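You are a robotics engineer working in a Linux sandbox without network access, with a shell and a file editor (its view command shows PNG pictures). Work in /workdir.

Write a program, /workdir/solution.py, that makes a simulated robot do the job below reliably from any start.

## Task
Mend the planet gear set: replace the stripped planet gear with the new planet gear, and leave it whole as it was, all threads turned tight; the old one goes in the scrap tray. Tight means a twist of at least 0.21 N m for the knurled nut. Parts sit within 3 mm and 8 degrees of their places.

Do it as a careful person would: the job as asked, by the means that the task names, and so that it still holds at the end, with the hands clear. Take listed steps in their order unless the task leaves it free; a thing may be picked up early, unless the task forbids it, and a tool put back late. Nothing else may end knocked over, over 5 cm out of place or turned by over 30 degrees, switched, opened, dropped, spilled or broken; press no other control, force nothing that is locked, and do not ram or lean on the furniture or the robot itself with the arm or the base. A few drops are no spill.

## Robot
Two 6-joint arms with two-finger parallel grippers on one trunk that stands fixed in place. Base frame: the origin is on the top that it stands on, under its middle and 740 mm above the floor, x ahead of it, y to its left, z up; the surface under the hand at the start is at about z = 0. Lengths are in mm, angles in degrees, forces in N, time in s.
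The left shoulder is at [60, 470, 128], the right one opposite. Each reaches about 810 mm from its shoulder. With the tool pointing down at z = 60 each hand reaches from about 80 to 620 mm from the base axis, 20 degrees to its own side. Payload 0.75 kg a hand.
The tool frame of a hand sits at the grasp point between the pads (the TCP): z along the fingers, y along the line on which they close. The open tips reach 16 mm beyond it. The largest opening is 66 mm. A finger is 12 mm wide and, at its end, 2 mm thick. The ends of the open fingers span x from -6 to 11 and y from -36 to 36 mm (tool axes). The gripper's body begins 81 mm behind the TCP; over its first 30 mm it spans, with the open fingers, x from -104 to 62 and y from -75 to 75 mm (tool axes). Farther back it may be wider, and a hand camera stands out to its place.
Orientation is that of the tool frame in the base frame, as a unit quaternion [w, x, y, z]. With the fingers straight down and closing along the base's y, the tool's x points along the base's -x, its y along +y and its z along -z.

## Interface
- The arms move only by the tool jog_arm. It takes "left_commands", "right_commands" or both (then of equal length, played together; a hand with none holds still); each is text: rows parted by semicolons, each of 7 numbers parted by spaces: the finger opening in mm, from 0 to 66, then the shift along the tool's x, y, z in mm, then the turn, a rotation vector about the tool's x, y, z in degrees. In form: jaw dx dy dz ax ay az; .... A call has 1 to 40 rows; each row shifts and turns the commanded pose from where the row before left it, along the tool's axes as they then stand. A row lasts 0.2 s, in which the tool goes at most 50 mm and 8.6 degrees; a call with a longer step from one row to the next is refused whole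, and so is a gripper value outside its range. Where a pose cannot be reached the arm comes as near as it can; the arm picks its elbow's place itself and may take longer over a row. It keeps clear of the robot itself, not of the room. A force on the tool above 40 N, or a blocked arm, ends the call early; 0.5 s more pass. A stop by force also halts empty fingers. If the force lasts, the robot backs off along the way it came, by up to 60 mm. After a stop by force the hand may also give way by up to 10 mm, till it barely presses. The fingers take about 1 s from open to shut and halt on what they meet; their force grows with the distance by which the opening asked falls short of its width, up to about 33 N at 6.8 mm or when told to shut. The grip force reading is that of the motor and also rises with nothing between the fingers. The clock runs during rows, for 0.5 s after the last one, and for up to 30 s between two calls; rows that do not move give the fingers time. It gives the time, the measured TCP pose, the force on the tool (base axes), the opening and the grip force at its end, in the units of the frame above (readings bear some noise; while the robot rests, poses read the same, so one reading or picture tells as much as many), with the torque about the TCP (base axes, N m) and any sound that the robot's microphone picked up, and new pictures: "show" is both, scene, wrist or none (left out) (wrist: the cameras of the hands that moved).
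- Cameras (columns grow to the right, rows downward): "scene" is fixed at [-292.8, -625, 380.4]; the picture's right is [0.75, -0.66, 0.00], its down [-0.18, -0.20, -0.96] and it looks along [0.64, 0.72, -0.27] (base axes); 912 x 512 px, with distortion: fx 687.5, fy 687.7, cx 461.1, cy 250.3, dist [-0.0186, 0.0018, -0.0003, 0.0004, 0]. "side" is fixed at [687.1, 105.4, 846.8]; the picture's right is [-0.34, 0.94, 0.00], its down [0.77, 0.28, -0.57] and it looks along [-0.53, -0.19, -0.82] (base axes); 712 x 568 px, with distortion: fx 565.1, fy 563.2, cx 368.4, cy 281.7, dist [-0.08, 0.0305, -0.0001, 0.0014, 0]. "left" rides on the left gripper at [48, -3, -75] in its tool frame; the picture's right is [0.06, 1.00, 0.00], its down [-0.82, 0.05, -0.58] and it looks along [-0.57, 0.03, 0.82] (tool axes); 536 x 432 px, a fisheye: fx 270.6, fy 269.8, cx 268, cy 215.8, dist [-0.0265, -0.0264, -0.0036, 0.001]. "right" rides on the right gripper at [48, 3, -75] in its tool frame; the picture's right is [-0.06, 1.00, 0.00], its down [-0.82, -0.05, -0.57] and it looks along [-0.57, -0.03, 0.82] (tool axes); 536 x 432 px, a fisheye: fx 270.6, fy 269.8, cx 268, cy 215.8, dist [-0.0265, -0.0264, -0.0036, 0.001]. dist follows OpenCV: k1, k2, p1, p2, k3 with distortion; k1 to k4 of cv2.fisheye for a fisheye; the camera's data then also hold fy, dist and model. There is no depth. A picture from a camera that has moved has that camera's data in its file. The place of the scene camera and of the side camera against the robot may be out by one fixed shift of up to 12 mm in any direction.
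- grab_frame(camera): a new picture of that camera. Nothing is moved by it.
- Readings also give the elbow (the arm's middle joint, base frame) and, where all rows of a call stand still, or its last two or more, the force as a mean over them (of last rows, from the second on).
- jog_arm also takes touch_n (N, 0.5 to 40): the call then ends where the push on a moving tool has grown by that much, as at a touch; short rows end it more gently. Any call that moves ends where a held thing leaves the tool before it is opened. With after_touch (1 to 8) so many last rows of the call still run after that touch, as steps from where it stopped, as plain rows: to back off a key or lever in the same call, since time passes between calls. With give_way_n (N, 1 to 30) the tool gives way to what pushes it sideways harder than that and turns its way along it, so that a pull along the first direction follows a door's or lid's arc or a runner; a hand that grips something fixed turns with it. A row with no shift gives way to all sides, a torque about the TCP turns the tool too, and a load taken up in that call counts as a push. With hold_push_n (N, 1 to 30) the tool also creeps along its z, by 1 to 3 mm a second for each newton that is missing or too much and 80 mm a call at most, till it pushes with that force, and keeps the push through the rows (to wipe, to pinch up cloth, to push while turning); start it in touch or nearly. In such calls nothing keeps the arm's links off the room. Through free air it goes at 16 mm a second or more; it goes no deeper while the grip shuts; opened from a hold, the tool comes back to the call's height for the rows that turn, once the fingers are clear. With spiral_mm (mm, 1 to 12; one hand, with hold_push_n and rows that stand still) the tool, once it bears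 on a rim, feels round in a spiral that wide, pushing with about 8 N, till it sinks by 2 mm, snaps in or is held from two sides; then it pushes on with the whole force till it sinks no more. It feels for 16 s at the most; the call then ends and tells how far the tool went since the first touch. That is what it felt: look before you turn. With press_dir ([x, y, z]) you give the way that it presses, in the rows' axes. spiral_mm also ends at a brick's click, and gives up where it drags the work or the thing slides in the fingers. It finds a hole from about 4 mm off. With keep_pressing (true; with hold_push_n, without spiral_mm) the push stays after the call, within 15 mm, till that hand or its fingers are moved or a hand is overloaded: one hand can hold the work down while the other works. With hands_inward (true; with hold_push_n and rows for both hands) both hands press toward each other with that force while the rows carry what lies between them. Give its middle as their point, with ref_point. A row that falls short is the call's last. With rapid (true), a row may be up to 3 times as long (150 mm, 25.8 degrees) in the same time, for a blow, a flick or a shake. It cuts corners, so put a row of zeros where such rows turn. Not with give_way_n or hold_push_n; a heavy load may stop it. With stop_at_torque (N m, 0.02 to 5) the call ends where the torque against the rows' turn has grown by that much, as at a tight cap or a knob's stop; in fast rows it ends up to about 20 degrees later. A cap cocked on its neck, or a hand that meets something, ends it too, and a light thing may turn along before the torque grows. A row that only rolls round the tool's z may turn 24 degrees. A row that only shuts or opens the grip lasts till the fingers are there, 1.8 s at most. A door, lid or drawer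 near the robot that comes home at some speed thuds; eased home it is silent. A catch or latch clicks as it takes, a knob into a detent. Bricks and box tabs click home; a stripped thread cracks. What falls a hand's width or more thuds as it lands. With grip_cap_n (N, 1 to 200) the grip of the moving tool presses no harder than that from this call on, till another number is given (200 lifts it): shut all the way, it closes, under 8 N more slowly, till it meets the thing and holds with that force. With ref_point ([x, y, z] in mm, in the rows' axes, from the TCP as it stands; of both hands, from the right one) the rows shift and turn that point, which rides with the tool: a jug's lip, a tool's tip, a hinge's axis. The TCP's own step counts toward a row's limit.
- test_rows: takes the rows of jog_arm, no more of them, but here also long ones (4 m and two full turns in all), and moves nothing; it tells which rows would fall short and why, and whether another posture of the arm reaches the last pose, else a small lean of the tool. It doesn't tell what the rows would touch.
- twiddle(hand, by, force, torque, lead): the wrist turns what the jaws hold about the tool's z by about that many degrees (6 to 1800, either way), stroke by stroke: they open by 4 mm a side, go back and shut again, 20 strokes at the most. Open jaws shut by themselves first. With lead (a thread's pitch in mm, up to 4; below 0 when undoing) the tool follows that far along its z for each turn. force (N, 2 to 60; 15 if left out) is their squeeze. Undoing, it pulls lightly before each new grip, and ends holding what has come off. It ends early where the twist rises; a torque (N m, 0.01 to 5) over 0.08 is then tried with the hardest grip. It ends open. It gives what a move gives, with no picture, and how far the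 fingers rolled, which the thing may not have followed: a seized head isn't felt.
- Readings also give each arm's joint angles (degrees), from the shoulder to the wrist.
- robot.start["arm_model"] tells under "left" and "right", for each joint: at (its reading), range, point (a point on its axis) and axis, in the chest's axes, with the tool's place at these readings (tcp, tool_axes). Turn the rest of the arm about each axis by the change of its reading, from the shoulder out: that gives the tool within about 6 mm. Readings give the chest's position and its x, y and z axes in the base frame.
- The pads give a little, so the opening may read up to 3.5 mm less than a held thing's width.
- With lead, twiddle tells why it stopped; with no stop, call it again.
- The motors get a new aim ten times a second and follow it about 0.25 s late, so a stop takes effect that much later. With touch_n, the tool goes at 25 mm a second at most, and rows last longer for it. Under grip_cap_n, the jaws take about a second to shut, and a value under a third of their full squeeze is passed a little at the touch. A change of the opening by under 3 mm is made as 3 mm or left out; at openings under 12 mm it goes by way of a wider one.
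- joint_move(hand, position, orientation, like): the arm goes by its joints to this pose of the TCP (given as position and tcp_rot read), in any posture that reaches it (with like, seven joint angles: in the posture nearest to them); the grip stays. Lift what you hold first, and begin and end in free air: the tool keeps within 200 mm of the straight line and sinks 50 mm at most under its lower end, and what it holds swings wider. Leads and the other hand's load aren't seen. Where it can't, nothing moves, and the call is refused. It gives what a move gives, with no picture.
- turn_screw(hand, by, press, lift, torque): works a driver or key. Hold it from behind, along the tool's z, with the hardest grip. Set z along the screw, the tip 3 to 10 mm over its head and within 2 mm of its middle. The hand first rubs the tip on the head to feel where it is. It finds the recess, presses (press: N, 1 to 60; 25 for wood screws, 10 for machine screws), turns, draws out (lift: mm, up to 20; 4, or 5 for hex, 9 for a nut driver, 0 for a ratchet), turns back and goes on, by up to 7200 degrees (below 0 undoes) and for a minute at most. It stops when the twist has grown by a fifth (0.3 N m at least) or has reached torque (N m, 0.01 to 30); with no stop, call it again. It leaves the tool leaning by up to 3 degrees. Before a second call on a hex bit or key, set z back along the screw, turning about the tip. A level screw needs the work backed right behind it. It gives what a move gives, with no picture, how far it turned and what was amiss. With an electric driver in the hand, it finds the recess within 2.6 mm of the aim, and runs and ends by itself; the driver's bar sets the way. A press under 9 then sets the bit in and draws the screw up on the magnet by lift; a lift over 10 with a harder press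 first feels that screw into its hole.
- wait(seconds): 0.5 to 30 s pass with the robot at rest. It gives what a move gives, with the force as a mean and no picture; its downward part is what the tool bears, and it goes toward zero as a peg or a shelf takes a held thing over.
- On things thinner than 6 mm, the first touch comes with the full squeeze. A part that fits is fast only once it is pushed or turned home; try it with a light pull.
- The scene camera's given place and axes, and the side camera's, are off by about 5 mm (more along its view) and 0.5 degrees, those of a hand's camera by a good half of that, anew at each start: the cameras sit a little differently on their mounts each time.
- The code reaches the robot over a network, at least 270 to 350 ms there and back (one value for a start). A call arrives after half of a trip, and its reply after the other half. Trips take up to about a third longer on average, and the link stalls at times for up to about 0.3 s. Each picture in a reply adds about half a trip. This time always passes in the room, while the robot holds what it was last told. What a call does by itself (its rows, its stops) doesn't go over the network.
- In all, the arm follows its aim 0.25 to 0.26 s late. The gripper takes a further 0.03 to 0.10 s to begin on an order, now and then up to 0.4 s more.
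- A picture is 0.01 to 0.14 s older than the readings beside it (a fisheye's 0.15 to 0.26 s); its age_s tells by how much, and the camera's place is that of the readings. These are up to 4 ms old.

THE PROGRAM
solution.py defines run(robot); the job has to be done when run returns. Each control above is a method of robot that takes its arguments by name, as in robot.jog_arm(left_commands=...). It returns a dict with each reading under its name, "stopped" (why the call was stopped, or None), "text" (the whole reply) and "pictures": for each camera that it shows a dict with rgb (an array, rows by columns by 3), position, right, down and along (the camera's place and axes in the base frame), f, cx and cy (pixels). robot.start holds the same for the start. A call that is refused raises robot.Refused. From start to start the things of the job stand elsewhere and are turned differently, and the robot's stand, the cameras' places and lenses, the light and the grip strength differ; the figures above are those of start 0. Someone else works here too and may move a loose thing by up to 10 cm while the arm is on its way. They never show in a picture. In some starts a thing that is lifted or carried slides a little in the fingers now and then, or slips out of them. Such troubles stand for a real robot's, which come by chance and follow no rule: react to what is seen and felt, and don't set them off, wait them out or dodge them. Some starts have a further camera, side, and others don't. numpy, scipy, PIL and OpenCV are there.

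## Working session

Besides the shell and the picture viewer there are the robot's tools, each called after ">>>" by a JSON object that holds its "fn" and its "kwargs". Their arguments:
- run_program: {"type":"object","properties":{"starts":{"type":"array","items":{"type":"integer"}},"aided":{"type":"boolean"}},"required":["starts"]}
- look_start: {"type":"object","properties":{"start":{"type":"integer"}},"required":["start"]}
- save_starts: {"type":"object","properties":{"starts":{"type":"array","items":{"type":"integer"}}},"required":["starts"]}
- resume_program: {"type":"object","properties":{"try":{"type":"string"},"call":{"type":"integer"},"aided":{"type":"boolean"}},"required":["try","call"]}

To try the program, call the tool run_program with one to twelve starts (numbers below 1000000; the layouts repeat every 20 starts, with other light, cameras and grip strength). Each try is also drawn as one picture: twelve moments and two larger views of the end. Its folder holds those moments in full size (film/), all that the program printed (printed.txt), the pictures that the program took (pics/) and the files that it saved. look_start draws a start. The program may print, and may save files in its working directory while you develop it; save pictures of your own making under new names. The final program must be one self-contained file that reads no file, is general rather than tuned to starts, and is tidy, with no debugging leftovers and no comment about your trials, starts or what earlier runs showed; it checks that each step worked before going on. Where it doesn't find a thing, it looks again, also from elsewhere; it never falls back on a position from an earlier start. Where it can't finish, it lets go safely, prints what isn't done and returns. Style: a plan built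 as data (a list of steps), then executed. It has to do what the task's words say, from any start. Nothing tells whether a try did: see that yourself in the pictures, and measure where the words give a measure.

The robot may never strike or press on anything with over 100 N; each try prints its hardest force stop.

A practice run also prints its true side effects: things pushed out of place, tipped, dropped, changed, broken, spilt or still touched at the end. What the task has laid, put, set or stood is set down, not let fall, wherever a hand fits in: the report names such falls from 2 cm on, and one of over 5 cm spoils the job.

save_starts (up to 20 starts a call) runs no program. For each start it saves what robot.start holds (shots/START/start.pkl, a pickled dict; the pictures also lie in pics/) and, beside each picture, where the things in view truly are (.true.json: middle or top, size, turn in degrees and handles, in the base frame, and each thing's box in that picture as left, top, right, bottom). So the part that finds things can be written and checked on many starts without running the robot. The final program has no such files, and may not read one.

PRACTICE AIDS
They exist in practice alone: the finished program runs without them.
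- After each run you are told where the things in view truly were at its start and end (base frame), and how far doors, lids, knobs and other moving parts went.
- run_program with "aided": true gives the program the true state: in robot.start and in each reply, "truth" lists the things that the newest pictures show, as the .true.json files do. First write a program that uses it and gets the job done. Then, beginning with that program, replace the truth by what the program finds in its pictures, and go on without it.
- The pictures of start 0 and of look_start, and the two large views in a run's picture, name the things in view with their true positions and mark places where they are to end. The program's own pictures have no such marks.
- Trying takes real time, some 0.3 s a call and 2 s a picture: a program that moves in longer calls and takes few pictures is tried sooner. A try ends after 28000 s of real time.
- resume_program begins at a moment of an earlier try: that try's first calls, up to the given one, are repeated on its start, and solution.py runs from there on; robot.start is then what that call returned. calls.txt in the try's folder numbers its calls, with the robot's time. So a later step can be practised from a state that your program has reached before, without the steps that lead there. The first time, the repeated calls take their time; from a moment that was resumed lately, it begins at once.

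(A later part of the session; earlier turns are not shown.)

```bash
cd /workdir && cat src/c_vision.py
```

```text
# ---------------------------------------------------------------- seeing

Edges = namedtuple("Edges", "points tangents contrast")
Fit = namedtuple("Fit", "pose support count covariance")


class View:
    """One picture and its lens."""

    def __init__(self, picture):
        self.rgb = picture["rgb"].astype(np.float32)
        self.focal = np.array([picture["f"], picture.get("fy", picture["f"])])
        self.centre = np.array([picture["cx"], picture["cy"]])
        self.dist = np.array(picture.get("dist", np.zeros(5)), float)
        self.fisheye = picture.get("model") == "fisheye"
        axes = np.c_[picture["right"], picture["down"], picture["along"]]
        self.pose = frame(Rotation.from_matrix(axes).as_matrix(), picture["position"])
        self.open = np.zeros(self.rgb.shape[:2], np.uint8)
        self.open[3:-3, 3:-3] = 1
        if self.fisheye:
            rows, columns = np.indices(self.open.shape)
            self.open[np.hypot(columns - self.centre[0], rows - self.centre[1]) > 0.97 * self.centre[0]] = 0

    def bend(self, angle):
        """Distance from the picture's middle, in focal lengths, of a ray at this angle to the axis."""
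        if self.fisheye:
            return angle * np.polyval(np.r_[self.dist[3::-1], 1], angle ** 2)
        slope = np.tan(np.minimum(angle, 0.9))
        return slope * np.polyval(np.r_[self.dist[[4, 1, 0]], 1], slope ** 2)

    def pixels(self, points):
        seen = carry(inv(self.pose), points)
        off = np.hypot(seen[..., :1], seen[..., 1:2]) + 1e-9
        angle = np.minimum(np.arctan2(off, seen[..., 2:]), 1.45)
        return self.centre + self.focal * seen[..., :2] * (self.bend(angle) / off)

    def rays(self, pixels):
        flat = (pixels - self.centre) / self.focal
        angles = np.linspace(0, 1.45 if self.fisheye else 0.9, 800)
        angle = np.interp(norm(flat, axis=-1, keepdims=True), self.bend(angles), angles)
        return np.concatenate([unit(flat) * np.sin(angle), np.cos(angle)], -1) @ self.pose[:3, :3].T

    def ground(self, pixels, height):
        """Where these pixels lie on a level plane."""
        rays, eye = self.rays(np.asarray(pixels, float)), self.pose[:3, 3]
        return eye + rays * (height - eye[2]) / np.minimum(rays[..., 2:], -1e-3)

    def pixel_size(self, point):
        return norm(point - self.pose[:3, 3]) / self.focal[0]

    def sample(self, pixels, image):
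        grid = pixels.astype(np.float32).reshape(len(pixels), -1, 2)
        blend = cv2.INTER_NEAREST if image.dtype == np.uint8 else cv2.INTER_LINEAR
        return cv2.remap(image, grid, None, blend).reshape(pixels.shape[:-1] + image.shape[2:])

    def shows(self, pixels):
        return self.sample(pixels, self.open) > 0

    def hide_fingers(self, tool, opening):
        for side in (1, -1):
            outline = (np.r_[FINGER, FINGER_ROOT, FINGER[:1]] + (0, opening / 2, 0)) * (1, side, 1)
            dense = np.concatenate([np.linspace(a, b, 6) for a, b in zip(outline, outline[1:])])
            polygon = [self.pixels(carry(tool, dense)).round().astype(np.int32)]
            cv2.fillPoly(self.open, polygon, 0)
            cv2.polylines(self.open, polygon, True, 0, 7)

    @cached_property
    def hues(self):
        """Each pixel's place in TINTS, or -1 where it is too dark; the bench shows the colour cast."""
        smooth = cv2.GaussianBlur(self.rgb, (0, 0), 0.8) + 8
        tint = np.log(smooth[..., ::2] / smooth[..., 1:2])
        bench = (norm(tint - TINTS["green"], axis=2) < 0.25) & (smooth[..., 1] > 70)
        if bench.any():
            tint = tint - np.median(tint[bench], axis=0) + TINTS["green"]
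        hues = np.argmin([norm(tint - centre, axis=2) for centre in TINTS.values()], axis=0)
        return np.where(smooth.max(2) < np.where(hues < 2, 68, 36), -1, hues)

    def tinted(self, *tints):
        return np.isin(self.hues, [list(TINTS).index(tint) for tint in tints]) * self.open

    @cached_property
    def slopes(self):
        """The picture's change along its rows and its columns, evened out in strength."""
        blurred = cv2.GaussianBlur(self.rgb, (0, 0), 1.5)
        slopes = [cv2.Sobel(blurred, cv2.CV_32F, *order, scale=1 / 8) for order in ((1, 0), (0, 1))]
        size = np.sqrt((slopes[0] ** 2 + slopes[1] ** 2).sum(2, keepdims=True)) + 5
        return [slope / size * self.open[..., None] for slope in slopes]

    def trace(self, pixels, scene):
        """What each pixel shows of a list of (shape, pose): the entry, its solid, top or not, the colour."""
        rays, count = self.rays(pixels), len(pixels)
        nearest, paint = np.full(count, np.inf), np.tile(np.array(PAINT["bench"], float), (count, 1))
        entry, solid, upper = np.full((3, count), -1)
        for index, (shape, pose) in enumerate(scene):
            reach, which, top = shape.hit(carry(inv(pose), self.pose[:3, 3]), rays @ pose[:3, :3])
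            won = reach < nearest
            nearest[won], entry[won], solid[won], upper[won] = reach[won], index, which[won], top[won]
            paint[won] = shape.paints[which[won], top[won]]
        return entry, solid, upper, paint

    def across(self, points, tangents):
        """Pixels of points on an edge, and the edge's normals there."""
        pixels = self.pixels(points)
        return pixels, unit((self.pixels(points + 0.1 * tangents) - pixels)[:, ::-1] * (-1, 1))

    def phased(self, shape, pose):
        """The pose, for a gear turned so that its teeth fall on those in the picture."""
        if not shape.toothed:
            return pose
        angles = np.linspace(0, 2 * np.pi, 6 * TEETH, endpoint=False)
        ring = np.c_[TOOTH_RADII[1] * round_about(angles), np.full(len(angles), shape.height)]
        pixels = self.pixels(carry(pose, ring))
        red = self.sample(pixels, self.rgb)[:, 0]
        wave = (red - gaussian_filter1d(red, 4, mode="wrap")) * self.shows(pixels) @ np.exp(1j * TEETH * angles)
        return pose @ yawed(np.angle(wave, deg=True) / TEETH)

    def edges(self, wanted, others):
        """The rims of the wanted (shape, pose) entries that should show, and the change of colour at each."""
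        wanted = [(shape, self.phased(shape, pose)) for shape, pose in wanted]
        rims = [(carry(pose, shape.points), np.cross((0, 0, 1), shape.outward) @ pose[:3, :3].T,
                 np.full(len(shape.owner), index), shape.owner, shape.upper)
                for index, (shape, pose) in enumerate(wanted)]
        points, tangents, entry, owner, upper = map(np.concatenate, zip(*rims))
        pixels, normals = self.across(points, tangents)
        traced = self.trace(np.concatenate([pixels + k * normals for k in (-0.2, -1.0, 1.0)]), wanted + others)
        own, inside, outside = zip(*(np.split(t, 3) for t in traced))
        contrast = np.nan_to_num(outside[3] - inside[3])
        keep = (own[0] == entry) & (own[1] == owner) & (own[2] == upper) & (norm(contrast, axis=1) > 35)
        keep &= ((inside[2] == upper) | (upper == 0)) & self.shows(pixels)
        return Edges(points[keep], tangents[keep], unit(contrast[keep]))

    def scan(self, edges, reach):
        """Looks across each edge, up to reach pixels; gives the three best places and their strengths."""
        pixels, normals = self.across(edges.points, edges.tangents)
        ticks = np.arange(-int(2 * reach) - 5, int(2 * reach) + 6)
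        grid = (pixels[:, None, None] + normals[:, None, None] * ticks[:, None, None] / 2
                + (normals[:, ::-1] * (1, -1))[:, None, None] * np.linspace(-1, 1, 3)[:, None])
        profile = (self.sample(grid, self.rgb).mean(2) * edges.contrast[:, None]).sum(2)
        slope = gaussian_filter1d(profile, 1.4, axis=1, order=1)
        before, here, after = slope[:, 3:-5], slope[:, 4:-4], slope[:, 5:-3]
        offset = (ticks[4:-4] + 0.5 * (before - after) / np.minimum(before - 2 * here + after, -1e-6)) / 2
        peaks = np.where((here >= before) & (here > after) & (here > 1.2) & (abs(offset) < reach + 1), here, 0)
        best = np.argsort(-peaks, axis=1)[:, :3]
        strength, offset = np.take_along_axis(peaks, best, 1), np.take_along_axis(offset, best, 1)
        places = (pixels * normals).sum(1)[:, None] + np.where(strength > 0, offset, 1e3)
        return normals, places, strength / (strength[:, :1] + 1.5)

    def search(self, edges, pose, span, yaws=(0,), heights=(0,)):
        """The level shift (up to span mm), turn and lift of a pose under which its edges match best."""
        if len(edges.points) < 12:
            return pose
        points, tangents, contrast = (values[::1 + len(values) // 200] for values in edges)
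        pitch = max(2.2 * self.pixel_size(points.mean(0)), span / 60)
        ticks = pitch * np.arange(-int(span / pitch), int(span / pitch) + 1)
        shifts = np.array([(x, y, 0) for x in ticks for y in ticks if np.hypot(x, y) <= span])
        best = (-np.inf, pose)
        for yaw, height in itertools.product(yaws, heights):
            turned = nudged(pose, np.r_[0, 0, height, 0, 0, yaw])
            moved = carry(turned @ inv(pose), points)
            normals = self.across(moved, tangents @ turn((0, 0, yaw)).T)[1]
            pixels = self.pixels(moved + shifts[:, None])
            match = sum(np.einsum("spc,pc->sp", self.sample(pixels, slope), contrast * normals[:, [k]])
                        for k, slope in enumerate(self.slopes))
            score = (match * abs(match)).mean(1)
            if score.max() > best[0]:
                best = (score.max(), shift(*shifts[score.argmax()]) @ turned)
        return best[1]

    def align(self, edges_at, start, expected, doubt, reaches=(6, 4, 2.5, 2)):
        """Moves a pose till its edges lie on the picture's; doubt (a covariance) ties it to the expected one."""
        pose, prior = start, inv(doubt)
        for reach in reaches:
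            edges = edges_at(pose)
            if len(edges.points) < 10:
                return Fit(expected, 0.0, 0, doubt)
            normals, places, strength = self.scan(edges, reach)
            own = carry(inv(pose), edges.points)

            def along(candidate):
                return (self.pixels(carry(candidate, own)) * normals).sum(1)

            slopes = np.array([along(nudged(pose, 0.05 * e)) - along(pose) for e in np.eye(6)]).T / 0.05
            for width in np.geomspace(0.7 * reach, max(0.6, 0.25 * reach), 6):
                misses = places - along(pose)[:, None]
                weights = strength / (1 + (misses / width) ** 2) ** 2
                miss, weight = (np.take_along_axis(a, weights.argmax(1)[:, None], 1)[:, 0] for a in (misses, weights))
                weighted = slopes.T * weight / 0.8 ** 2
                firmness = weighted @ slopes + prior
                pose = nudged(pose, np.linalg.solve(firmness, weighted @ miss + prior @ gap(expected, pose)))
        good = abs(miss) < 1
        self.debug = (self.pixels(carry(pose, own)), normals, miss, good)  # DEV
        return Fit(pose, good.mean(), good.sum(), inv(firmness))

    def likeness(self, looks, pose, others):
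        """From 0 to 1: how far a thing's face has its hue here, and the bench around it that of the bench."""
        outline = self.pixels(carry(pose, looks.shape.points * (1.3, 1.3, 1)))
        pixels = np.array(list(itertools.product(*np.linspace(outline.min(0), outline.max(0), 40).T)))
        entry, _, _, paint = self.trace(pixels, [(looks.shape, pose)] + others)
        if (entry == 0).sum() < 0.5 * (self.trace(pixels, [(looks.shape, pose)])[0] == 0).sum():
            return 0.0
        face = self.shows(pixels) & (entry == 0) & (paint == looks.shape.paints[0, 1]).all(1)
        bench = self.shows(pixels) & (entry < 0)
        hued, green = (self.sample(pixels, self.tinted(*tints)) for tints in (looks.tints, ["green"]))
        return min(hued[face].sum() / (face.sum() + 5), 1.3 * (green[bench].sum() + 60) / (bench.sum() + 60))

    def patches(self, looks, others):
        """Where on the bench there are patches of a thing's hue and of about its size, the likeliest first."""
        hued = self.tinted(*looks.tints)
        hued[hued > 0] = self.trace(np.argwhere(hued)[:, ::-1], others)[0] < 0
        stats, middles = cv2.connectedComponentsWithStats(hued)[2:]
        found = []
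        for (_, _, width, height, area), middle in zip(stats[1:], middles[1:]):
            place = self.ground(middle, looks.shape.solids[0].top * 0.8)
            share = max(width, height) * self.pixel_size(place) / (2 * looks.shape.radius)
            if area > 15 and 0.25 < share < 2.5 and place[0] > -50 and norm(place) < 700:
                found.append((abs(np.log(share)), tuple(place[:2])))
        return [place for _, place in sorted(found)[:10]]

    def recognise(self, looks, guess, span, others):
        """The pose of a thing that lies level within span mm of the guess, or None."""
        def edges_at(pose):
            return self.edges([(looks.shape, pose)], others)

        twists = np.unique(min(looks.period, 30) * np.linspace(-0.4, 0.4, 5))
        fits = []
        for yaw in np.arange(0, max(looks.period, 1), 30):
            start = guess @ yawed(wrap(yaw, max(looks.period, 1)))
            start = self.search(edges_at(start), start, span, twists)
            fits.append(self.align(edges_at, start, start, spread((10, 10, 1.5, 0.7, 0.7, 10)), (4, 2.5, 2)))
            if fits[-1].support > 0.85 and fits[-1].count > 40:
                break
        fit = max(fits, key=lambda f: f.support * f.count / (f.count + 10))
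        if fit.support > 0.55 and fit.count >= 15 and self.likeness(looks, fit.pose, others) > 0.45:
            return levelled(fit.pose)
        return None

    def upended(self, looks, guess, others):
        """The pose of a round part that stands on its rim about where it would show if it lay at the guess, or None."""
        shape = looks.shape
        middle = self.ground(self.pixels(guess[:3, 3] + (0, 0, 0.8 * shape.height)), shape.radius)
        ticks = shape.radius * np.linspace(-1.6, 1.6, 40)
        pixels = self.pixels(middle + [(x, y, 0) for x in ticks for y in ticks if np.hypot(x, y) < ticks[-1]])
        free = self.shows(pixels) & (self.trace(pixels, others)[0] < 0)
        hued, green = (self.sample(pixels, self.tinted(*tints)) for tints in (looks.tints, ["green"]))
        votes, rays = 1.0 * hued - 2.0 * green, self.rays(pixels)
        if free.mean() < 0.7 or green.mean() < 0.4:
            return None

        def match(pose):
            reach, _, face = shape.hit(carry(inv(pose), self.pose[:3, 3]), rays @ pose[:3, :3])
            inside = np.isfinite(reach)
            seen, meant = (values[free & ~(inside & (face == 1))] for values in (votes, inside))
            return unit(seen - seen.mean()) @ unit(meant - meant.mean())

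        on_rim, best = pitched(90) @ shift(z=-shape.height / 2), shift(*middle)
        for scale in 0.7 ** np.arange(9):
            best = max((best @ shift(x * shape.radius / 3, y * shape.radius / 3) @ yawed(60 * yaw)
                        for x, y, yaw in itertools.product((0, -scale, scale), repeat=3)),
                       key=lambda place: match(place @ on_rim))
        self.match = match(best @ on_rim)  # DEV
        return best @ on_rim if match(best @ on_rim) > 0.78 else None


def finger_edges(tool, opening):
    points, tangents = [], []
    for side, (first, last, count) in itertools.product((1, -1), ((0, 1, 16), (2, 3, 8), (3, 4, 16))):
        a, b = (FINGER[[first, last]] + (0, opening / 2, 0)) * (1, side, 1)
        points += [a + (b - a) * k for k in np.linspace(0.15, 0.88, count)]
        tangents += [side * unit(b - a)] * count
    contrast = unit(np.subtract(PAINT["bench"], PAINT["black"]))
    return Edges(carry(tool, points), np.array(tangents) @ tool[:3, :3].T, np.tile(contrast, (len(points), 1)))
```

```bash
cd /workdir && cat src/d_arm.py
```

```text
# ---------------------------------------------------------------- the arms

DOWN = frame(np.diag([-1.0, 1.0, -1.0]))
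WIDE = 66.0
TIP = 16.0
ROLL_LIMIT = 160.0


class Trouble(Exception):
    """A step did not work out."""


class Chain:
    """The joints of one arm."""

    def __init__(self, start, hand):
        model, chest = start["arm_model"][hand], frame(np.transpose(start["chest axes"]), start["chest position"])
        self.used = [k for k, (low, high) in enumerate(model["range"]) if high > low]
        self.zero = np.array(model["at"])[self.used]
        self.points = carry(chest, model["point"])[self.used]
        self.axes = unit(np.array(model["axis"])[self.used] @ chest[:3, :3].T)
        self.tool = chest @ frame(np.transpose(model["tool_axes"]), model["tcp"])
        self.tool[:3, :3] = Rotation.from_matrix(self.tool[:3, :3]).as_matrix()
        self.shoulder, elbow, wrist = self.points[[1, 2, 4]]
        self.length = norm(elbow - self.shoulder) + norm(wrist - elbow)
        self.hand_length = norm(self.tool[:3, 3] - wrist)

    def forward(self, joints):
        """The tool's pose, and how it changes with each degree of each joint."""
        link, axes, points = np.eye(4), [], []
        for axis, point, rotation in zip(self.axes, self.points, turn(self.axes * (joints - self.zero)[:, None])):
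            axes.append(link[:3, :3] @ axis)
            points.append(carry(link, point))
            link = link @ frame(rotation, point - rotation @ point)
        tool = link @ self.tool
        return tool, np.c_[np.radians(np.cross(axes, tool[:3, 3] - points)), axes].T

    def inverse(self, pose, joints):
        for _ in range(80):
            tool, slopes = self.forward(joints)
            miss = gap(pose, tool)
            if abs(miss).max() < 0.005:
                return joints
            step = np.linalg.lstsq(slopes, miss, rcond=1e-4)[0]
            joints = joints + step / max(1, abs(step).max() / 10)
        raise Trouble("a place is out of the arm's reach")


class Arm:
    """One arm, with what it has learnt of its friction and of the error in its readings."""

    def __init__(self, robot, hand):
        self.robot, self.hand, self.chain = robot, hand, Chain(robot.start, hand)
        self.jaw = WIDE
        self.aim = None  # the commanded pose, where known
        self.mount = None  # the camera's pose in the tool frame
        self.sighting = None  # the readings when the tool's true pose was last seen
        self.lags = []
        self.errors, self.doubt = np.zeros(31), np.eye(31)
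        self.note(robot.start)

    def note(self, reply):
        w, x, y, z = reply[self.hand + "_tcp_rot"]
        self.reply, self.opening = reply, reply[self.hand + "_opening"]
        self.read = frame(Rotation.from_quat([x, y, z, w]).as_matrix(), reply[self.hand + "_position"])
        self.joints = self.chain.inverse(self.read, np.array(reply[self.hand + "_joint angles"])[self.chain.used])

    def error_terms(self, joints):
        """The readings' error is taken as a constant, joint offsets, a drift with position and a turn of it all."""
        tool, slopes = self.chain.forward(joints)
        offset = tool[:3, 3] - (200, 0, 100)
        drift = np.kron(offset / 100, np.diag([0.8] * 3 + [0.3] * 3))
        swing = np.r_[np.radians(np.cross((0, 0, 1), offset)), 0, 0, 1]
        return np.c_[np.diag([12.0] * 3 + [4.0] * 3), 0.7 * slopes, drift, swing]

    def learn(self, pose, covariance):
        """Takes in a sighting of where the tool truly is (a Kalman filter's update)."""
        if self.sighting is not None:
            self.doubt[:6, :6] += np.eye(6) * 0.05 ** 2 * (0.1 + norm(gap(self.read, self.sighting)) / 100)
        terms, noise = self.error_terms(self.joints), 6 * covariance + spread([0.15] * 3 + [0.12] * 3)
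        gain = self.doubt @ terms.T @ inv(terms @ self.doubt @ terms.T + noise)
        self.errors = self.errors + gain @ (gap(pose, self.read) - terms @ self.errors)
        self.doubt = self.doubt - gain @ terms @ self.doubt
        self.sighting = self.read

    @property
    def pose(self):
        return nudged(self.read, self.error_terms(self.joints) @ self.errors)

    @property
    def twist(self):
        """The torque against a clockwise turn, in N m."""
        return -self.read[:3, 2] @ self.reply[self.hand + "_torque"]

    def heading(self, pose):
        """The yaw of the hand there, with its wrist unrolled."""
        return bearing(pose[:3, 3] - self.chain.shoulder)

    def roll_at(self, pose):
        return wrap(yaw_of(pose) - self.heading(pose))

    def strain(self, pose):
        """The share of its length that the arm needs for this place, with the fingers down."""
        return norm(pose[:3, 3] + (0, 0, self.chain.hand_length) - self.chain.shoulder) / self.chain.length

    def reaches(self, pose):
        return self.strain(pose) < 0.965 and norm(pose[:2, 3] - self.chain.shoulder[:2]) > 160

    def joints_for(self, pose):
        joints = self.joints
        for _ in range(3):
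            joints = wrap(self.chain.inverse(nudged(pose, -self.error_terms(joints) @ self.errors), joints))
        return joints

    def stretch(self, joints):
        return norm((self.chain.forward(joints)[0][:3, 3] - self.chain.shoulder)[:2]) / 460

    @staticmethod
    def usual_lead(stretch):
        return np.array([(-0.2, -2.55 * stretch, -0.65, -0.07, -0.3, -0.2),
                         (0.2, 0.5 - 0.8 * stretch, 0.2, 0.07, 0.22, 0.2)])

    def lead(self, joints, ways):
        """How far each joint's command has to run ahead when it turns up (1), down (-1) or rests (0)."""
        stretch = self.stretch(joints)
        total, weight = np.zeros((2, 6)), np.full((2, 6), 0.4)
        for age, (then, turned, surplus) in enumerate(reversed(self.lags[-80:])):
            share = 0.93 ** age * np.exp(-0.5 * ((then - stretch) / 0.15) ** 2) * np.array([turned < 0, turned > 0])
            total, weight = total + share * surplus, weight + share
        down, up = self.usual_lead(stretch) + total / weight
        return (up + down) / 2 + ways * (up - down) / 2

    def relax(self):
        """Commands the pose at which the arm rests, so that it presses on nothing and the command is known."""
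        aim = self.chain.forward(self.joints + self.lead(self.joints, 0))[0]
        x, y, z, w = Rotation.from_matrix(aim[:3, :3]).as_quat()
        self.note(self.robot.joint_move(hand=self.hand, position=aim[:3, 3].tolist(), orientation=[w, x, y, z],
                                        like=self.reply[self.hand + "_joint angles"]))
        self.aim = aim
        self.went_through()

    def went_through(self):
        """False after a stop on torque; any other stop is trouble, and so is a row that fell short."""
        reason = "the arm cannot get there" if "out of reach" in self.reply["text"] else self.reply["stopped"]
        if reason:
            self.aim = None
            if "torque" not in reason:
                raise Trouble(reason)
        return not reason

    def commands(self, aims):
        """The rows that step the command through these poses."""
        steps = [inv(before) @ after for before, after in zip([self.aim, *aims], aims)]
        rows = [" ".join(f"{value:.4f}" for value in (self.jaw, *step[:3, 3], *turn_of(step))) for step in steps]
        return {self.hand + "_commands": "; ".join(rows)}

    def play(self, aims, rest=1, **options):
        """Goes through these poses, a row each, and rests for some more rows; says whether it got through."""
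        aims = aims + aims[-1:] * rest
        for first in range(0, len(aims), 40):
            batch = aims[first:first + 40]
            self.note(self.robot.jog_arm(**self.commands(batch), **options))
            self.aim = batch[-1]
            if not self.went_through():
                return False
        return True

    def is_allowed(self, goal):
        """Whether the robot would take the hand to this true pose, coming from above."""
        if self.aim is None:
            self.relax()
        ahead = shift(230, self.chain.shoulder[1] / 3, 200)
        aims = [ahead @ yawed(self.heading(ahead) + roll) @ DOWN
                for roll in np.linspace(self.roll_at(self.pose), self.roll_at(goal), 4)]
        aims.append(nudged(goal, gap(self.read, self.pose)))
        return "fall short" not in self.robot.test_rows(**self.commands(aims))["text"]

    def move(self, goal, pace=25.0, free=True):
        """Goes straight to a true pose, at pace mm a row. A free move touches nothing, and shows the friction."""
        if self.aim is None:
            self.relax()
        first, last = self.joints, self.joints_for(goal)
        start, end = (self.chain.forward(joints)[0][:3, 3] for joints in (first, last))
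        count = int(np.ceil(max(1.5 * norm(end - start) / pace, abs(last - first)[[0, 3, 5]].sum() / 4.5,
                                abs((last - first)[[1, 2, 4]].sum()) / 3, 2)))
        path = [first]
        for share in (1 - np.cos(np.linspace(0, np.pi, count + 1)[1:])) / 2:
            between = first + share * (last - first)
            rotation = self.chain.forward(between)[0][:3, :3]
            path.append(self.chain.inverse(frame(rotation, start + share * (end - start)), between))
        ways = np.clip(np.diff(path, axis=0) * count / 0.03, -1, 1)
        commands = [joints + self.lead(joints, way) for joints, way in zip(path, [ways[0], *ways])]
        self.play([self.chain.forward(joints)[0] for joints in commands])
        if free:
            turned = np.trunc(ways[-1]) * ((self.joints - first) * ways[-1] > 0.08)
            usual = self.usual_lead(self.stretch(last))
            surplus = commands[-1] - self.joints - np.where(turned > 0, usual[1], usual[0])
            self.lags.append((self.stretch(last), turned, np.clip(surplus, -1, 1)))

    def is_at(self, goal, within):
        miss = gap(goal, self.pose)
        return norm(miss[:2]) < within and abs(miss[2]) < 1.5 * within and norm(miss[3:5]) < 1.5 * within

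    def settle(self, goal, within=0.8):
        """Goes to a pose, and a few times again till it is this near."""
        for _ in range(4):
            self.move(goal, pace=8)
            if self.is_at(goal, within):
                break

    def roll(self, angle, rise=0.0, pace=22.0, **options):
        """Turns the last joint alone, anticlockwise from above; says whether it got there."""
        if self.aim is None:
            self.relax()
        joints = self.chain.inverse(raised(self.aim, rise), self.joints)
        way = np.eye(6)[5] * np.sign(self.chain.forward(joints)[1][5, 5])
        angles = np.linspace(0, angle, int(np.ceil(abs(angle) / pace)) + 1)
        return self.play([self.chain.forward(joints + way * a)[0] for a in angles], **options)

    def set_jaw(self, opening):
        if self.aim is None:
            self.relax()
        self.jaw = opening
        self.play([self.aim], rest=2)

    def view(self):
        """A picture from the hand. In the first one, the fingers show how the camera sits."""
        view = View(self.robot.grab_frame(camera=self.hand)["pictures"][self.hand])
        mount = self.mount
        if mount is None:
            fit = view.align(lambda tool: finger_edges(tool, self.opening), self.read, self.read,
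                             spread([3] * 3 + [0.25] * 3), (24, 18, 12, 6, 3, 2))
            mount = inv(self.read) @ view.pose
            if fit.support > 0.8:
                mount = self.mount = inv(fit.pose) @ view.pose
        view.pose = self.pose @ mount
        view.hide_fingers(self.pose, self.opening)
        return view
```

```bash
cd /workdir && sed -n 1,340p src/e_job.py
```

```text
# ---------------------------------------------------------------- the bench

class Bench:
    """A map of where the bench top was seen bare, and of how high things may stand elsewhere."""

    CELL, CORNER = 3.0, np.array([-150.0, -600.0])

    def __init__(self):
        self.cells = self.CORNER + self.CELL * np.moveaxis(np.indices((290, 400)), 0, -1)
        self.bare = np.zeros(self.cells.shape[:2], bool)
        self.red = np.zeros(self.bare.shape, np.float32)  # 1 where the tray was last seen, -1 where the bench was

    def pixels(self, view, height):
        return view.pixels(np.dstack([self.cells, np.full(self.bare.shape, height)]))

    def update(self, view, scene):
        eye = view.pose[:3, 3]
        slant = norm(self.cells - eye[:2], axis=2) / eye[2]
        pixels = self.pixels(view, 0)
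        green = view.sample(pixels, view.tinted("green")) > 0
        covered = view.shows(pixels) & ~green & (slant < 0.7) & self.bare
        if covered.any():
            covered[covered] = view.trace(pixels[covered], scene)[0] < 0
        self.bare = (self.bare | green & (slant < 2)) & ~binary_opening(covered, np.ones((5, 5)))

    def clear(self, pose, radius):
        self.bare |= norm(self.cells - pose[:2, 3], axis=2) < radius

    def tray(self, view):
        """The tray's pose, from the red in this picture and in earlier ones; None if too little of it has shown."""
        red, green = (view.sample(self.pixels(view, TRAY_RIM[2]), view.tinted(tint)) > 0 for tint in ("red", "green"))
        self.red[red], self.red[green] = 1, -1
        around, best = self.cells[:71, :71] - self.cells[35, 35], (0.4, None)
        for yaw in range(-90, 90, 5):
            inside = (abs(around @ yawed(yaw)[:2, :2]) < TRAY_RIM[:2]).all(2)
            cover = cv2.filter2D(self.red, -1, inside / inside.sum(), borderType=cv2.BORDER_CONSTANT)
            if cover.max() > best[0]:
                best = (cover.max(), shift(*self.cells[cover > cover.max() - 0.02].mean(0)) @ yawed(yaw))
        return best[1]

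    def heights(self, scene, margin):
        """The height of what stands within margin mm of each cell. What is unknown may rise as a steep ramp."""
        known = np.where(norm(self.cells, axis=2) < 52, 130.0, 0.0)
        for shape, pose in scene:
            near = norm(self.cells - pose[:2, 3], axis=2) < shape.radius + self.CELL
            eye = pose[:3, 3] + (0, 0, 1e4)
            rays = unit(np.c_[self.cells[near], np.zeros(near.sum())] - eye)
            reach = shape.hit(carry(inv(pose), eye), rays @ pose[:3, :3])[0]
            known[near] = np.maximum(known[near], eye[2] + reach * rays[:, 2])
        unknown = binary_opening(~self.bare & (maximum_filter(known, 7) == 0), np.ones((5, 5)))
        ahead = self.cells[..., 0]
        run = ahead - np.maximum.accumulate(np.where(unknown, self.CORNER[0], ahead))
        ramps = np.minimum(2 * run, 8 * self.CELL * distance_transform_edt(unknown)).clip(0, 270)
        disc = cv2.getStructuringElement(cv2.MORPH_ELLIPSE, (2 * int(margin / self.CELL) + 1,) * 2)
        return cv2.dilate(np.maximum(known, ramps), disc)

    def under(self, grid, points):
        index = np.clip(np.round((points[..., :2] - self.CORNER) / self.CELL), 0, np.subtract(grid.shape, 1))
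        return grid[tuple(np.moveaxis(index.astype(int), -1, 0))]

    def depth(self, heights, points):
        """How deep the deepest of these points lies in what stands on the bench."""
        return (self.under(heights, points) - points[..., 2]).max()


# ---------------------------------------------------------------- the job

SPARE = 14.0  # how much wider than a part the fingers open
HOVER = 32.0  # from how far above its grip a part is looked at
OVERVIEW = 220.0  # the height from which the bench is looked over
MAST_BERTH = 130.0  # how far the hand keeps from the robot's mast
STROKE = 290.0  # the turn of one stroke on the nut
TIGHT = 0.29  # the twist to be read in N m: the 0.21 that is asked, the wrist's own friction and a margin


class Job:
    """What is known of the things, and what the arms can do with them."""

    def __init__(self, robot):
        self.robot, self.bench = robot, Bench()
        self.arms = [Arm(robot, hand) for hand in ("left", "right")]
        self.arm = None  # the arm at work; the other one is parked
        self.poses, self.seats = {}, {}
        self.mounted = set()  # what is on the carrier
        self.missed = {}  # where the things that have gone missing last were
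        self.load = None  # the part in the fingers
        self.first_hold = self.hold = None  # its pose in the tool frame when gripped, and as last seen
        self.retainer_grip = 60.0  # the hand's yaw against the retainer; kept, it goes back the way round it was

    def scene(self, without=()):
        return [(LOOKS[name].shape, pose) for name, pose in self.poses.items() if name not in without]

    # ------------------------------------------------------------ looking

    def look(self, tolerance=np.inf):
        """A picture from the working hand, whose pose is first corrected by the gear set, if that shows."""
        arm = self.arm
        view, tool = arm.view(), arm.pose
        if self.load:
            self.poses[self.load] = tool @ self.hold
        landmarks = sorted(self.mounted - {"nut", "collar", self.load})
        if not landmarks or arm.mount is None:
            return view

        def edges_at(pose):
            return view.edges([(LOOKS[name].shape, pose @ inv(tool) @ self.poses[name]) for name in landmarks],
                              self.scene(without=landmarks))

        doubt = spread([25] * 3 + [6] * 3)
        fit = view.align(edges_at, tool, tool, doubt)
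        if fit.support < 0.65 and (arm.sighting is None or fit.count > 100):
            span, yaws = (70, (-10, -5, 0, 5, 10)) if arm.sighting is None else (12, (-2, 0, 2))
            start = view.search(edges_at(tool), tool, span, yaws, (-span / 6, 0, span / 6))
            fit = view.align(edges_at, start, tool, doubt, (8, 6, 4, 3, 2.5, 2))
        self.fit = fit  # DEV
        seen = tool @ inv(fit.pose) @ tool
        if fit.support > 0.62 and fit.count > 150 and norm(gap(seen, tool)[:3]) < tolerance:
            arm.learn(seen, fit.covariance)
            view.pose = arm.pose @ arm.mount
        if self.load:
            self.poses[self.load] = arm.pose @ self.hold
        if arm.sighting is not None:
            self.bench.update(view, self.scene())
        return view

    def look_at_gear_set(self):
        view = self.look()
        if self.arm.sighting is not self.arm.read:
            raise Trouble("the gear set does not show clearly")
        return view

    def look_over(self, place, roll):
        """A picture from high over a place, or from as near to it as the arm gets."""
        arm = self.arm
        goal = shift(*place[:2, 3], OVERVIEW) @ yawed(arm.heading(place))
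        while arm.strain(goal) > 0.94:
            goal = goal @ shift(x=-5)
        self.travel(goal @ yawed(roll) @ DOWN, WIDE)
        return self.look()

    def outlooks(self, near):
        """Pictures from ever more places, beginning over the given one."""
        if near is not None:
            for roll in (0, 120, -120):
                yield self.look_over(near, roll)
        for camera in ("side", "scene"):
            if camera in self.robot.start["pictures"]:
                yield View(self.robot.grab_frame(camera=camera)["pictures"][camera])
        for y in (-70, -240, 70, 240):
            self.use(min(self.arms, key=lambda arm: arm.strain(shift(200, y))))
            for roll in (-120, 0, 120):
                yield self.look_over(shift(200, y), roll)

    def sightings(self, name, view):
        """The poses in which a picture seems to show a thing, or None for each try; first where it should be."""
        looks, others = LOOKS[name], self.scene(without=[name])
        if name == "tray":
            yield self.bench.tray(view)
            return
        last = self.poses.get(name, self.missed.get(name, np.eye(4)))
        if name in self.missed and name != "retainer":
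            yield from (view.upended(looks, shift(x, y), others) for x, y in view.patches(looks, others))
        if name in self.poses and tilt_of(last) < 45:
            yield view.recognise(looks, last, 10, others)
        for x, y in view.patches(looks, others):
            yield view.recognise(looks, shift(x, y) @ yawed(yaw_of(last)), 10 + 0.6 * looks.shape.radius, others)
        if name in self.missed and name == "retainer":
            yield view.recognise(looks, self.seats[name], 60, others)

    def spot(self, name, view, refuted=()):
        """Looks for a thing in a picture, except at the refuted places, and notes its pose."""
        for pose in self.sightings(name, view):
            if pose is not None and all(apart(pose, place) > 20 for place in refuted):
                self.poses[name] = pose
                self.bench.clear(pose, min(LOOKS[name].shape.radius + 10, 60))
                return True
        return False

    def lose(self, name):
        self.mounted.discard(name)
        self.missed[name] = self.poses.pop(name)

    def find(self, name, refuted=()):
        if name in self.poses:
            return self.poses[name]
        over_pin = name in self.missed and name in PARTS and apart(self.missed[name], self.seats[name]) < 15
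        for view in self.outlooks(self.missed.get(name)):
            if over_pin and self.height_on_pin(name, view) or self.spot(name, view, refuted):
                return self.poses[name]
        raise Trouble(f"the {name} is nowhere to be seen")

    def height_on_pin(self, name, view):
        """How high a part's foot is on its pin or stud; None if it is not seen there."""
        looks, others, part, seat = LOOKS[name], self.scene(without=[name]), PARTS[name], self.seats[name]

        def edges_at(pose):
            return view.edges([(looks.shape, pose)], others)

        if name == "retainer":
            seat = view.search(edges_at(seat), seat, 0, range(-60, 60, 2), (0, 6))
        fits = [view.align(edges_at, start, start, spread((0.3, 0.3, 3, 1, 1, 1)), (4, 2.5, 2))
                for start in (at_height(seat, z) for z in np.arange(part.seat, min(part.entry, part.seat + 16), 3))]
        fit = max(fits, key=lambda f: f.support * f.count / (f.count + 10))
        self.pinfit = fit, view.likeness(looks, fit.pose, others)  # DEV
        if fit.support < 0.5 or apart(fit.pose, seat) > 2.5 or view.likeness(looks, fit.pose, others) < 0.3:
            return None
        self.poses[name] = at_height(seat, fit.pose[2, 3])
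        self.mounted.add(name)
        return fit.pose[2, 3]

    def watch_load(self, view):
        """Notes how the part now sits in the fingers."""
        name, tool = self.load, self.arm.pose
        others = self.scene(without=[name])
        fit = view.align(lambda pose: view.edges([(LOOKS[name].shape, pose)], others), tool @ self.hold,
                         tool @ self.first_hold, spread((2, 0.4, 1, 0.5, 2, 2), tool), (8, 6, 4, 2.5, 2))
        self.loadfit = fit  # DEV
        if fit.support < 0.35 or not self.grips(name):
            raise Trouble(f"the {name} does not sit in the fingers as it should")
        self.poses[name], self.hold = fit.pose, inv(tool) @ fit.pose
        if tilt_of(self.hold) < 2.5:
            self.hold = inv(DOWN) @ levelled(DOWN @ self.hold)

    def grips(self, name):
        return self.arm.jaw == 0 and abs(self.arm.opening - PARTS[name].width) < 3.5

    # ------------------------------------------------------------ moving

    def bulk(self, opening):
        """Points on the underside of the hand and of its load, in tool axes."""
        if self.load:
            shape = LOOKS[self.load].shape
            return np.r_[hand_points(opening), carry(self.hold, shape.points[::3] * (1, 1, 0))]
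        return hand_points(opening)

    def travel(self, goal, jaw=None):
        """Takes the working hand to a pose, over whatever stands between."""
        arm, start = self.arm, self.arm.pose
        heights = self.bench.heights(self.scene(without=[self.load]), margin=9)
        points = np.concatenate([carry(inv(levelled(pose) @ DOWN) @ pose, self.bulk(opening))
                                 for pose, opening in ((start, arm.opening), (goal, jaw or arm.opening))])
        ends = [(*pose[:2, 3], arm.heading(pose) + arm.roll_at(pose)) for pose in (start, goal)]
        way = np.linspace(*ends, 2 + int(norm(np.subtract(*ends)) / 6))
        safe = min(OVERVIEW, 9 + max(self.bench.depth(heights, carry(shift(x, y) @ yawed(yaw) @ DOWN, points))
                                     for x, y, yaw in way))
        off_mast = norm(way[:, :2], axis=1)
        if off_mast.min() < MAST_BERTH and len(way) > 5:
            safe = OVERVIEW
        if start[2, 3] < safe - 3:
            arm.move(at_height(start, safe), pace=15)
        arm.jaw = arm.jaw if jaw is None else jaw
        if off_mast.min() < min(MAST_BERTH, off_mast[0], off_mast[-1]) - 5:
            arm.move(shift(220, way[:, 1].mean(), OVERVIEW) @ yawed(way[:, 2].mean()) @ DOWN)
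        if goal[2, 3] < safe - 3:
            arm.move(at_height(goal, safe))
        arm.move(goal, pace=15 if goal[2, 3] < safe - 3 else 25)

    def park(self, arm):
        goal = shift(230, 300 * np.sign(arm.chain.shoulder[1]), 250) @ DOWN
        if arm is self.arm:
            self.travel(goal, WIDE)
            self.arm = None
        else:
            arm.move(goal)

    def use(self, arm):
        """Puts this arm to work; the first time, it looks at the gear set to learn where it truly is."""
        if self.arm not in (None, arm):
            self.park(self.arm)
        self.arm = arm
        for roll in (0, 60, -60):
            if arm.sighting is None and self.mounted:
                self.look_over(self.poses["carrier"], roll)
        if arm.sighting is None and self.mounted:
            raise Trouble(f"the {arm.hand} hand cannot make out the gear set")

    def easiest(self, name, tools):
        """Of these poses of the hand at a part, the one with the most room and the least turning."""
        arm, points = self.arm, hand_points(PARTS[name].width + SPARE)
        tight, roomy = (self.bench.heights(self.scene(without=[name]), margin) for margin in (3, 15))

        def cost(tool):
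            depths = [max(0, self.bench.depth(heights, carry(tool, points))) for heights in (tight, roomy)]
            roll = arm.roll_at(tool)
            other_grip = name == "retainer" and name not in self.mounted and tool is not tools[0]
            return (1e4 * (abs(roll) > ROLL_LIMIT) + 100 * depths[0] + 5 * depths[1] + 300 * other_grip
                    + (abs(roll) + abs(roll - arm.roll_at(arm.pose))) / 10)

        for tool in sorted(tools, key=cost):
            if arm.is_allowed(tool):
                return tool
        raise Trouble(f"the hand has no room at the {name}")

    def hand_yaws(self, name, place):
        """The yaws under which the hand may hold a part at a place."""
        if name == "retainer":
            return [yaw_of(place) + self.retainer_grip + angle for angle in PIN_ANGLES]
        if PARTS[name] is GEAR and norm(gap(place, self.seats[name])[:3]) < 20:
            inward = bearing(self.poses["carrier"][:2, 3] - place[:2, 3])
            return [min((inward + turned for turned in (0, 25, -25)),
                        key=lambda yaw: abs(wrap(yaw - self.arm.heading(place))) > ROLL_LIMIT)]
        return range(0, 360, 15) if tilt_of(place) < 45 else [yaw_of(place), yaw_of(place) + 180]

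    def grip_pose(self, name, yaw, lean=0):
        part, pose, half = PARTS[name], self.poses[name], LOOKS[name].shape.height / 2
        tips = carry(pose, (0, 0, half)) + (0, 0, part.tips - half - tilt_of(pose) / 25 + abs(lean) / 10)
        return shift(*tips) @ yawed(yaw) @ pitched(lean) @ shift(part.offset, 0, TIP) @ DOWN

    def grip_poses(self, name):
        """The poses in which the hand may take a part; a leaning one gets nearer to the mast."""
        return [self.grip_pose(name, yaw, lean) for lean in ((0,) if name in self.mounted else (0, 18, -18))
                for yaw in self.hand_yaws(name, self.poses[name])]

    def nearest_grip(self, name):
        return min(self.grip_poses(name), key=lambda tool: norm(gap(tool, self.arm.pose)[3:]))

    def placing_pose(self, place, yaw):
        """The pose of the hand, of about this yaw, that brings its load to a place."""
        turned = yaw - yaw_of(place @ inv(self.hold))
        if self.load == "retainer":
            turned -= wrap(turned, 120)
        return place @ yawed(turned) @ inv(self.hold)

    def placing_yaw(self, place):
        return yaw_of(self.easiest(self.load, [self.placing_pose(place, yaw)
                                               for yaw in self.hand_yaws(self.load, place)]))

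    @staticmethod
    def within_reach(arm, place):
        return arm.reaches(at_height(place, 130 if place[2, 3] > 30 else 85))

    def room(self, name, height=0):
        """For each cell of the bench, how far it is to anything higher than that, this part aside."""
        return self.bench.CELL * distance_transform_edt(self.bench.heights(self.scene(without=[name]), 0) <= height)

    def free_place(self, name, arms):
        """A roomy place on the bench near the gear set, which these arms reach with ease."""
        cells, room, elbow = self.bench.cells, self.room(name) - LOOKS[name].shape.radius, self.room(name, 110)
        cost = norm(cells - self.poses["carrier"][:2, 3], axis=2) - 4 * room.clip(max=45) - 20 * elbow.clip(max=105)
        cost[(room < 16) | (elbow < 80) | (cells[..., 0] < 70)] = np.inf
```

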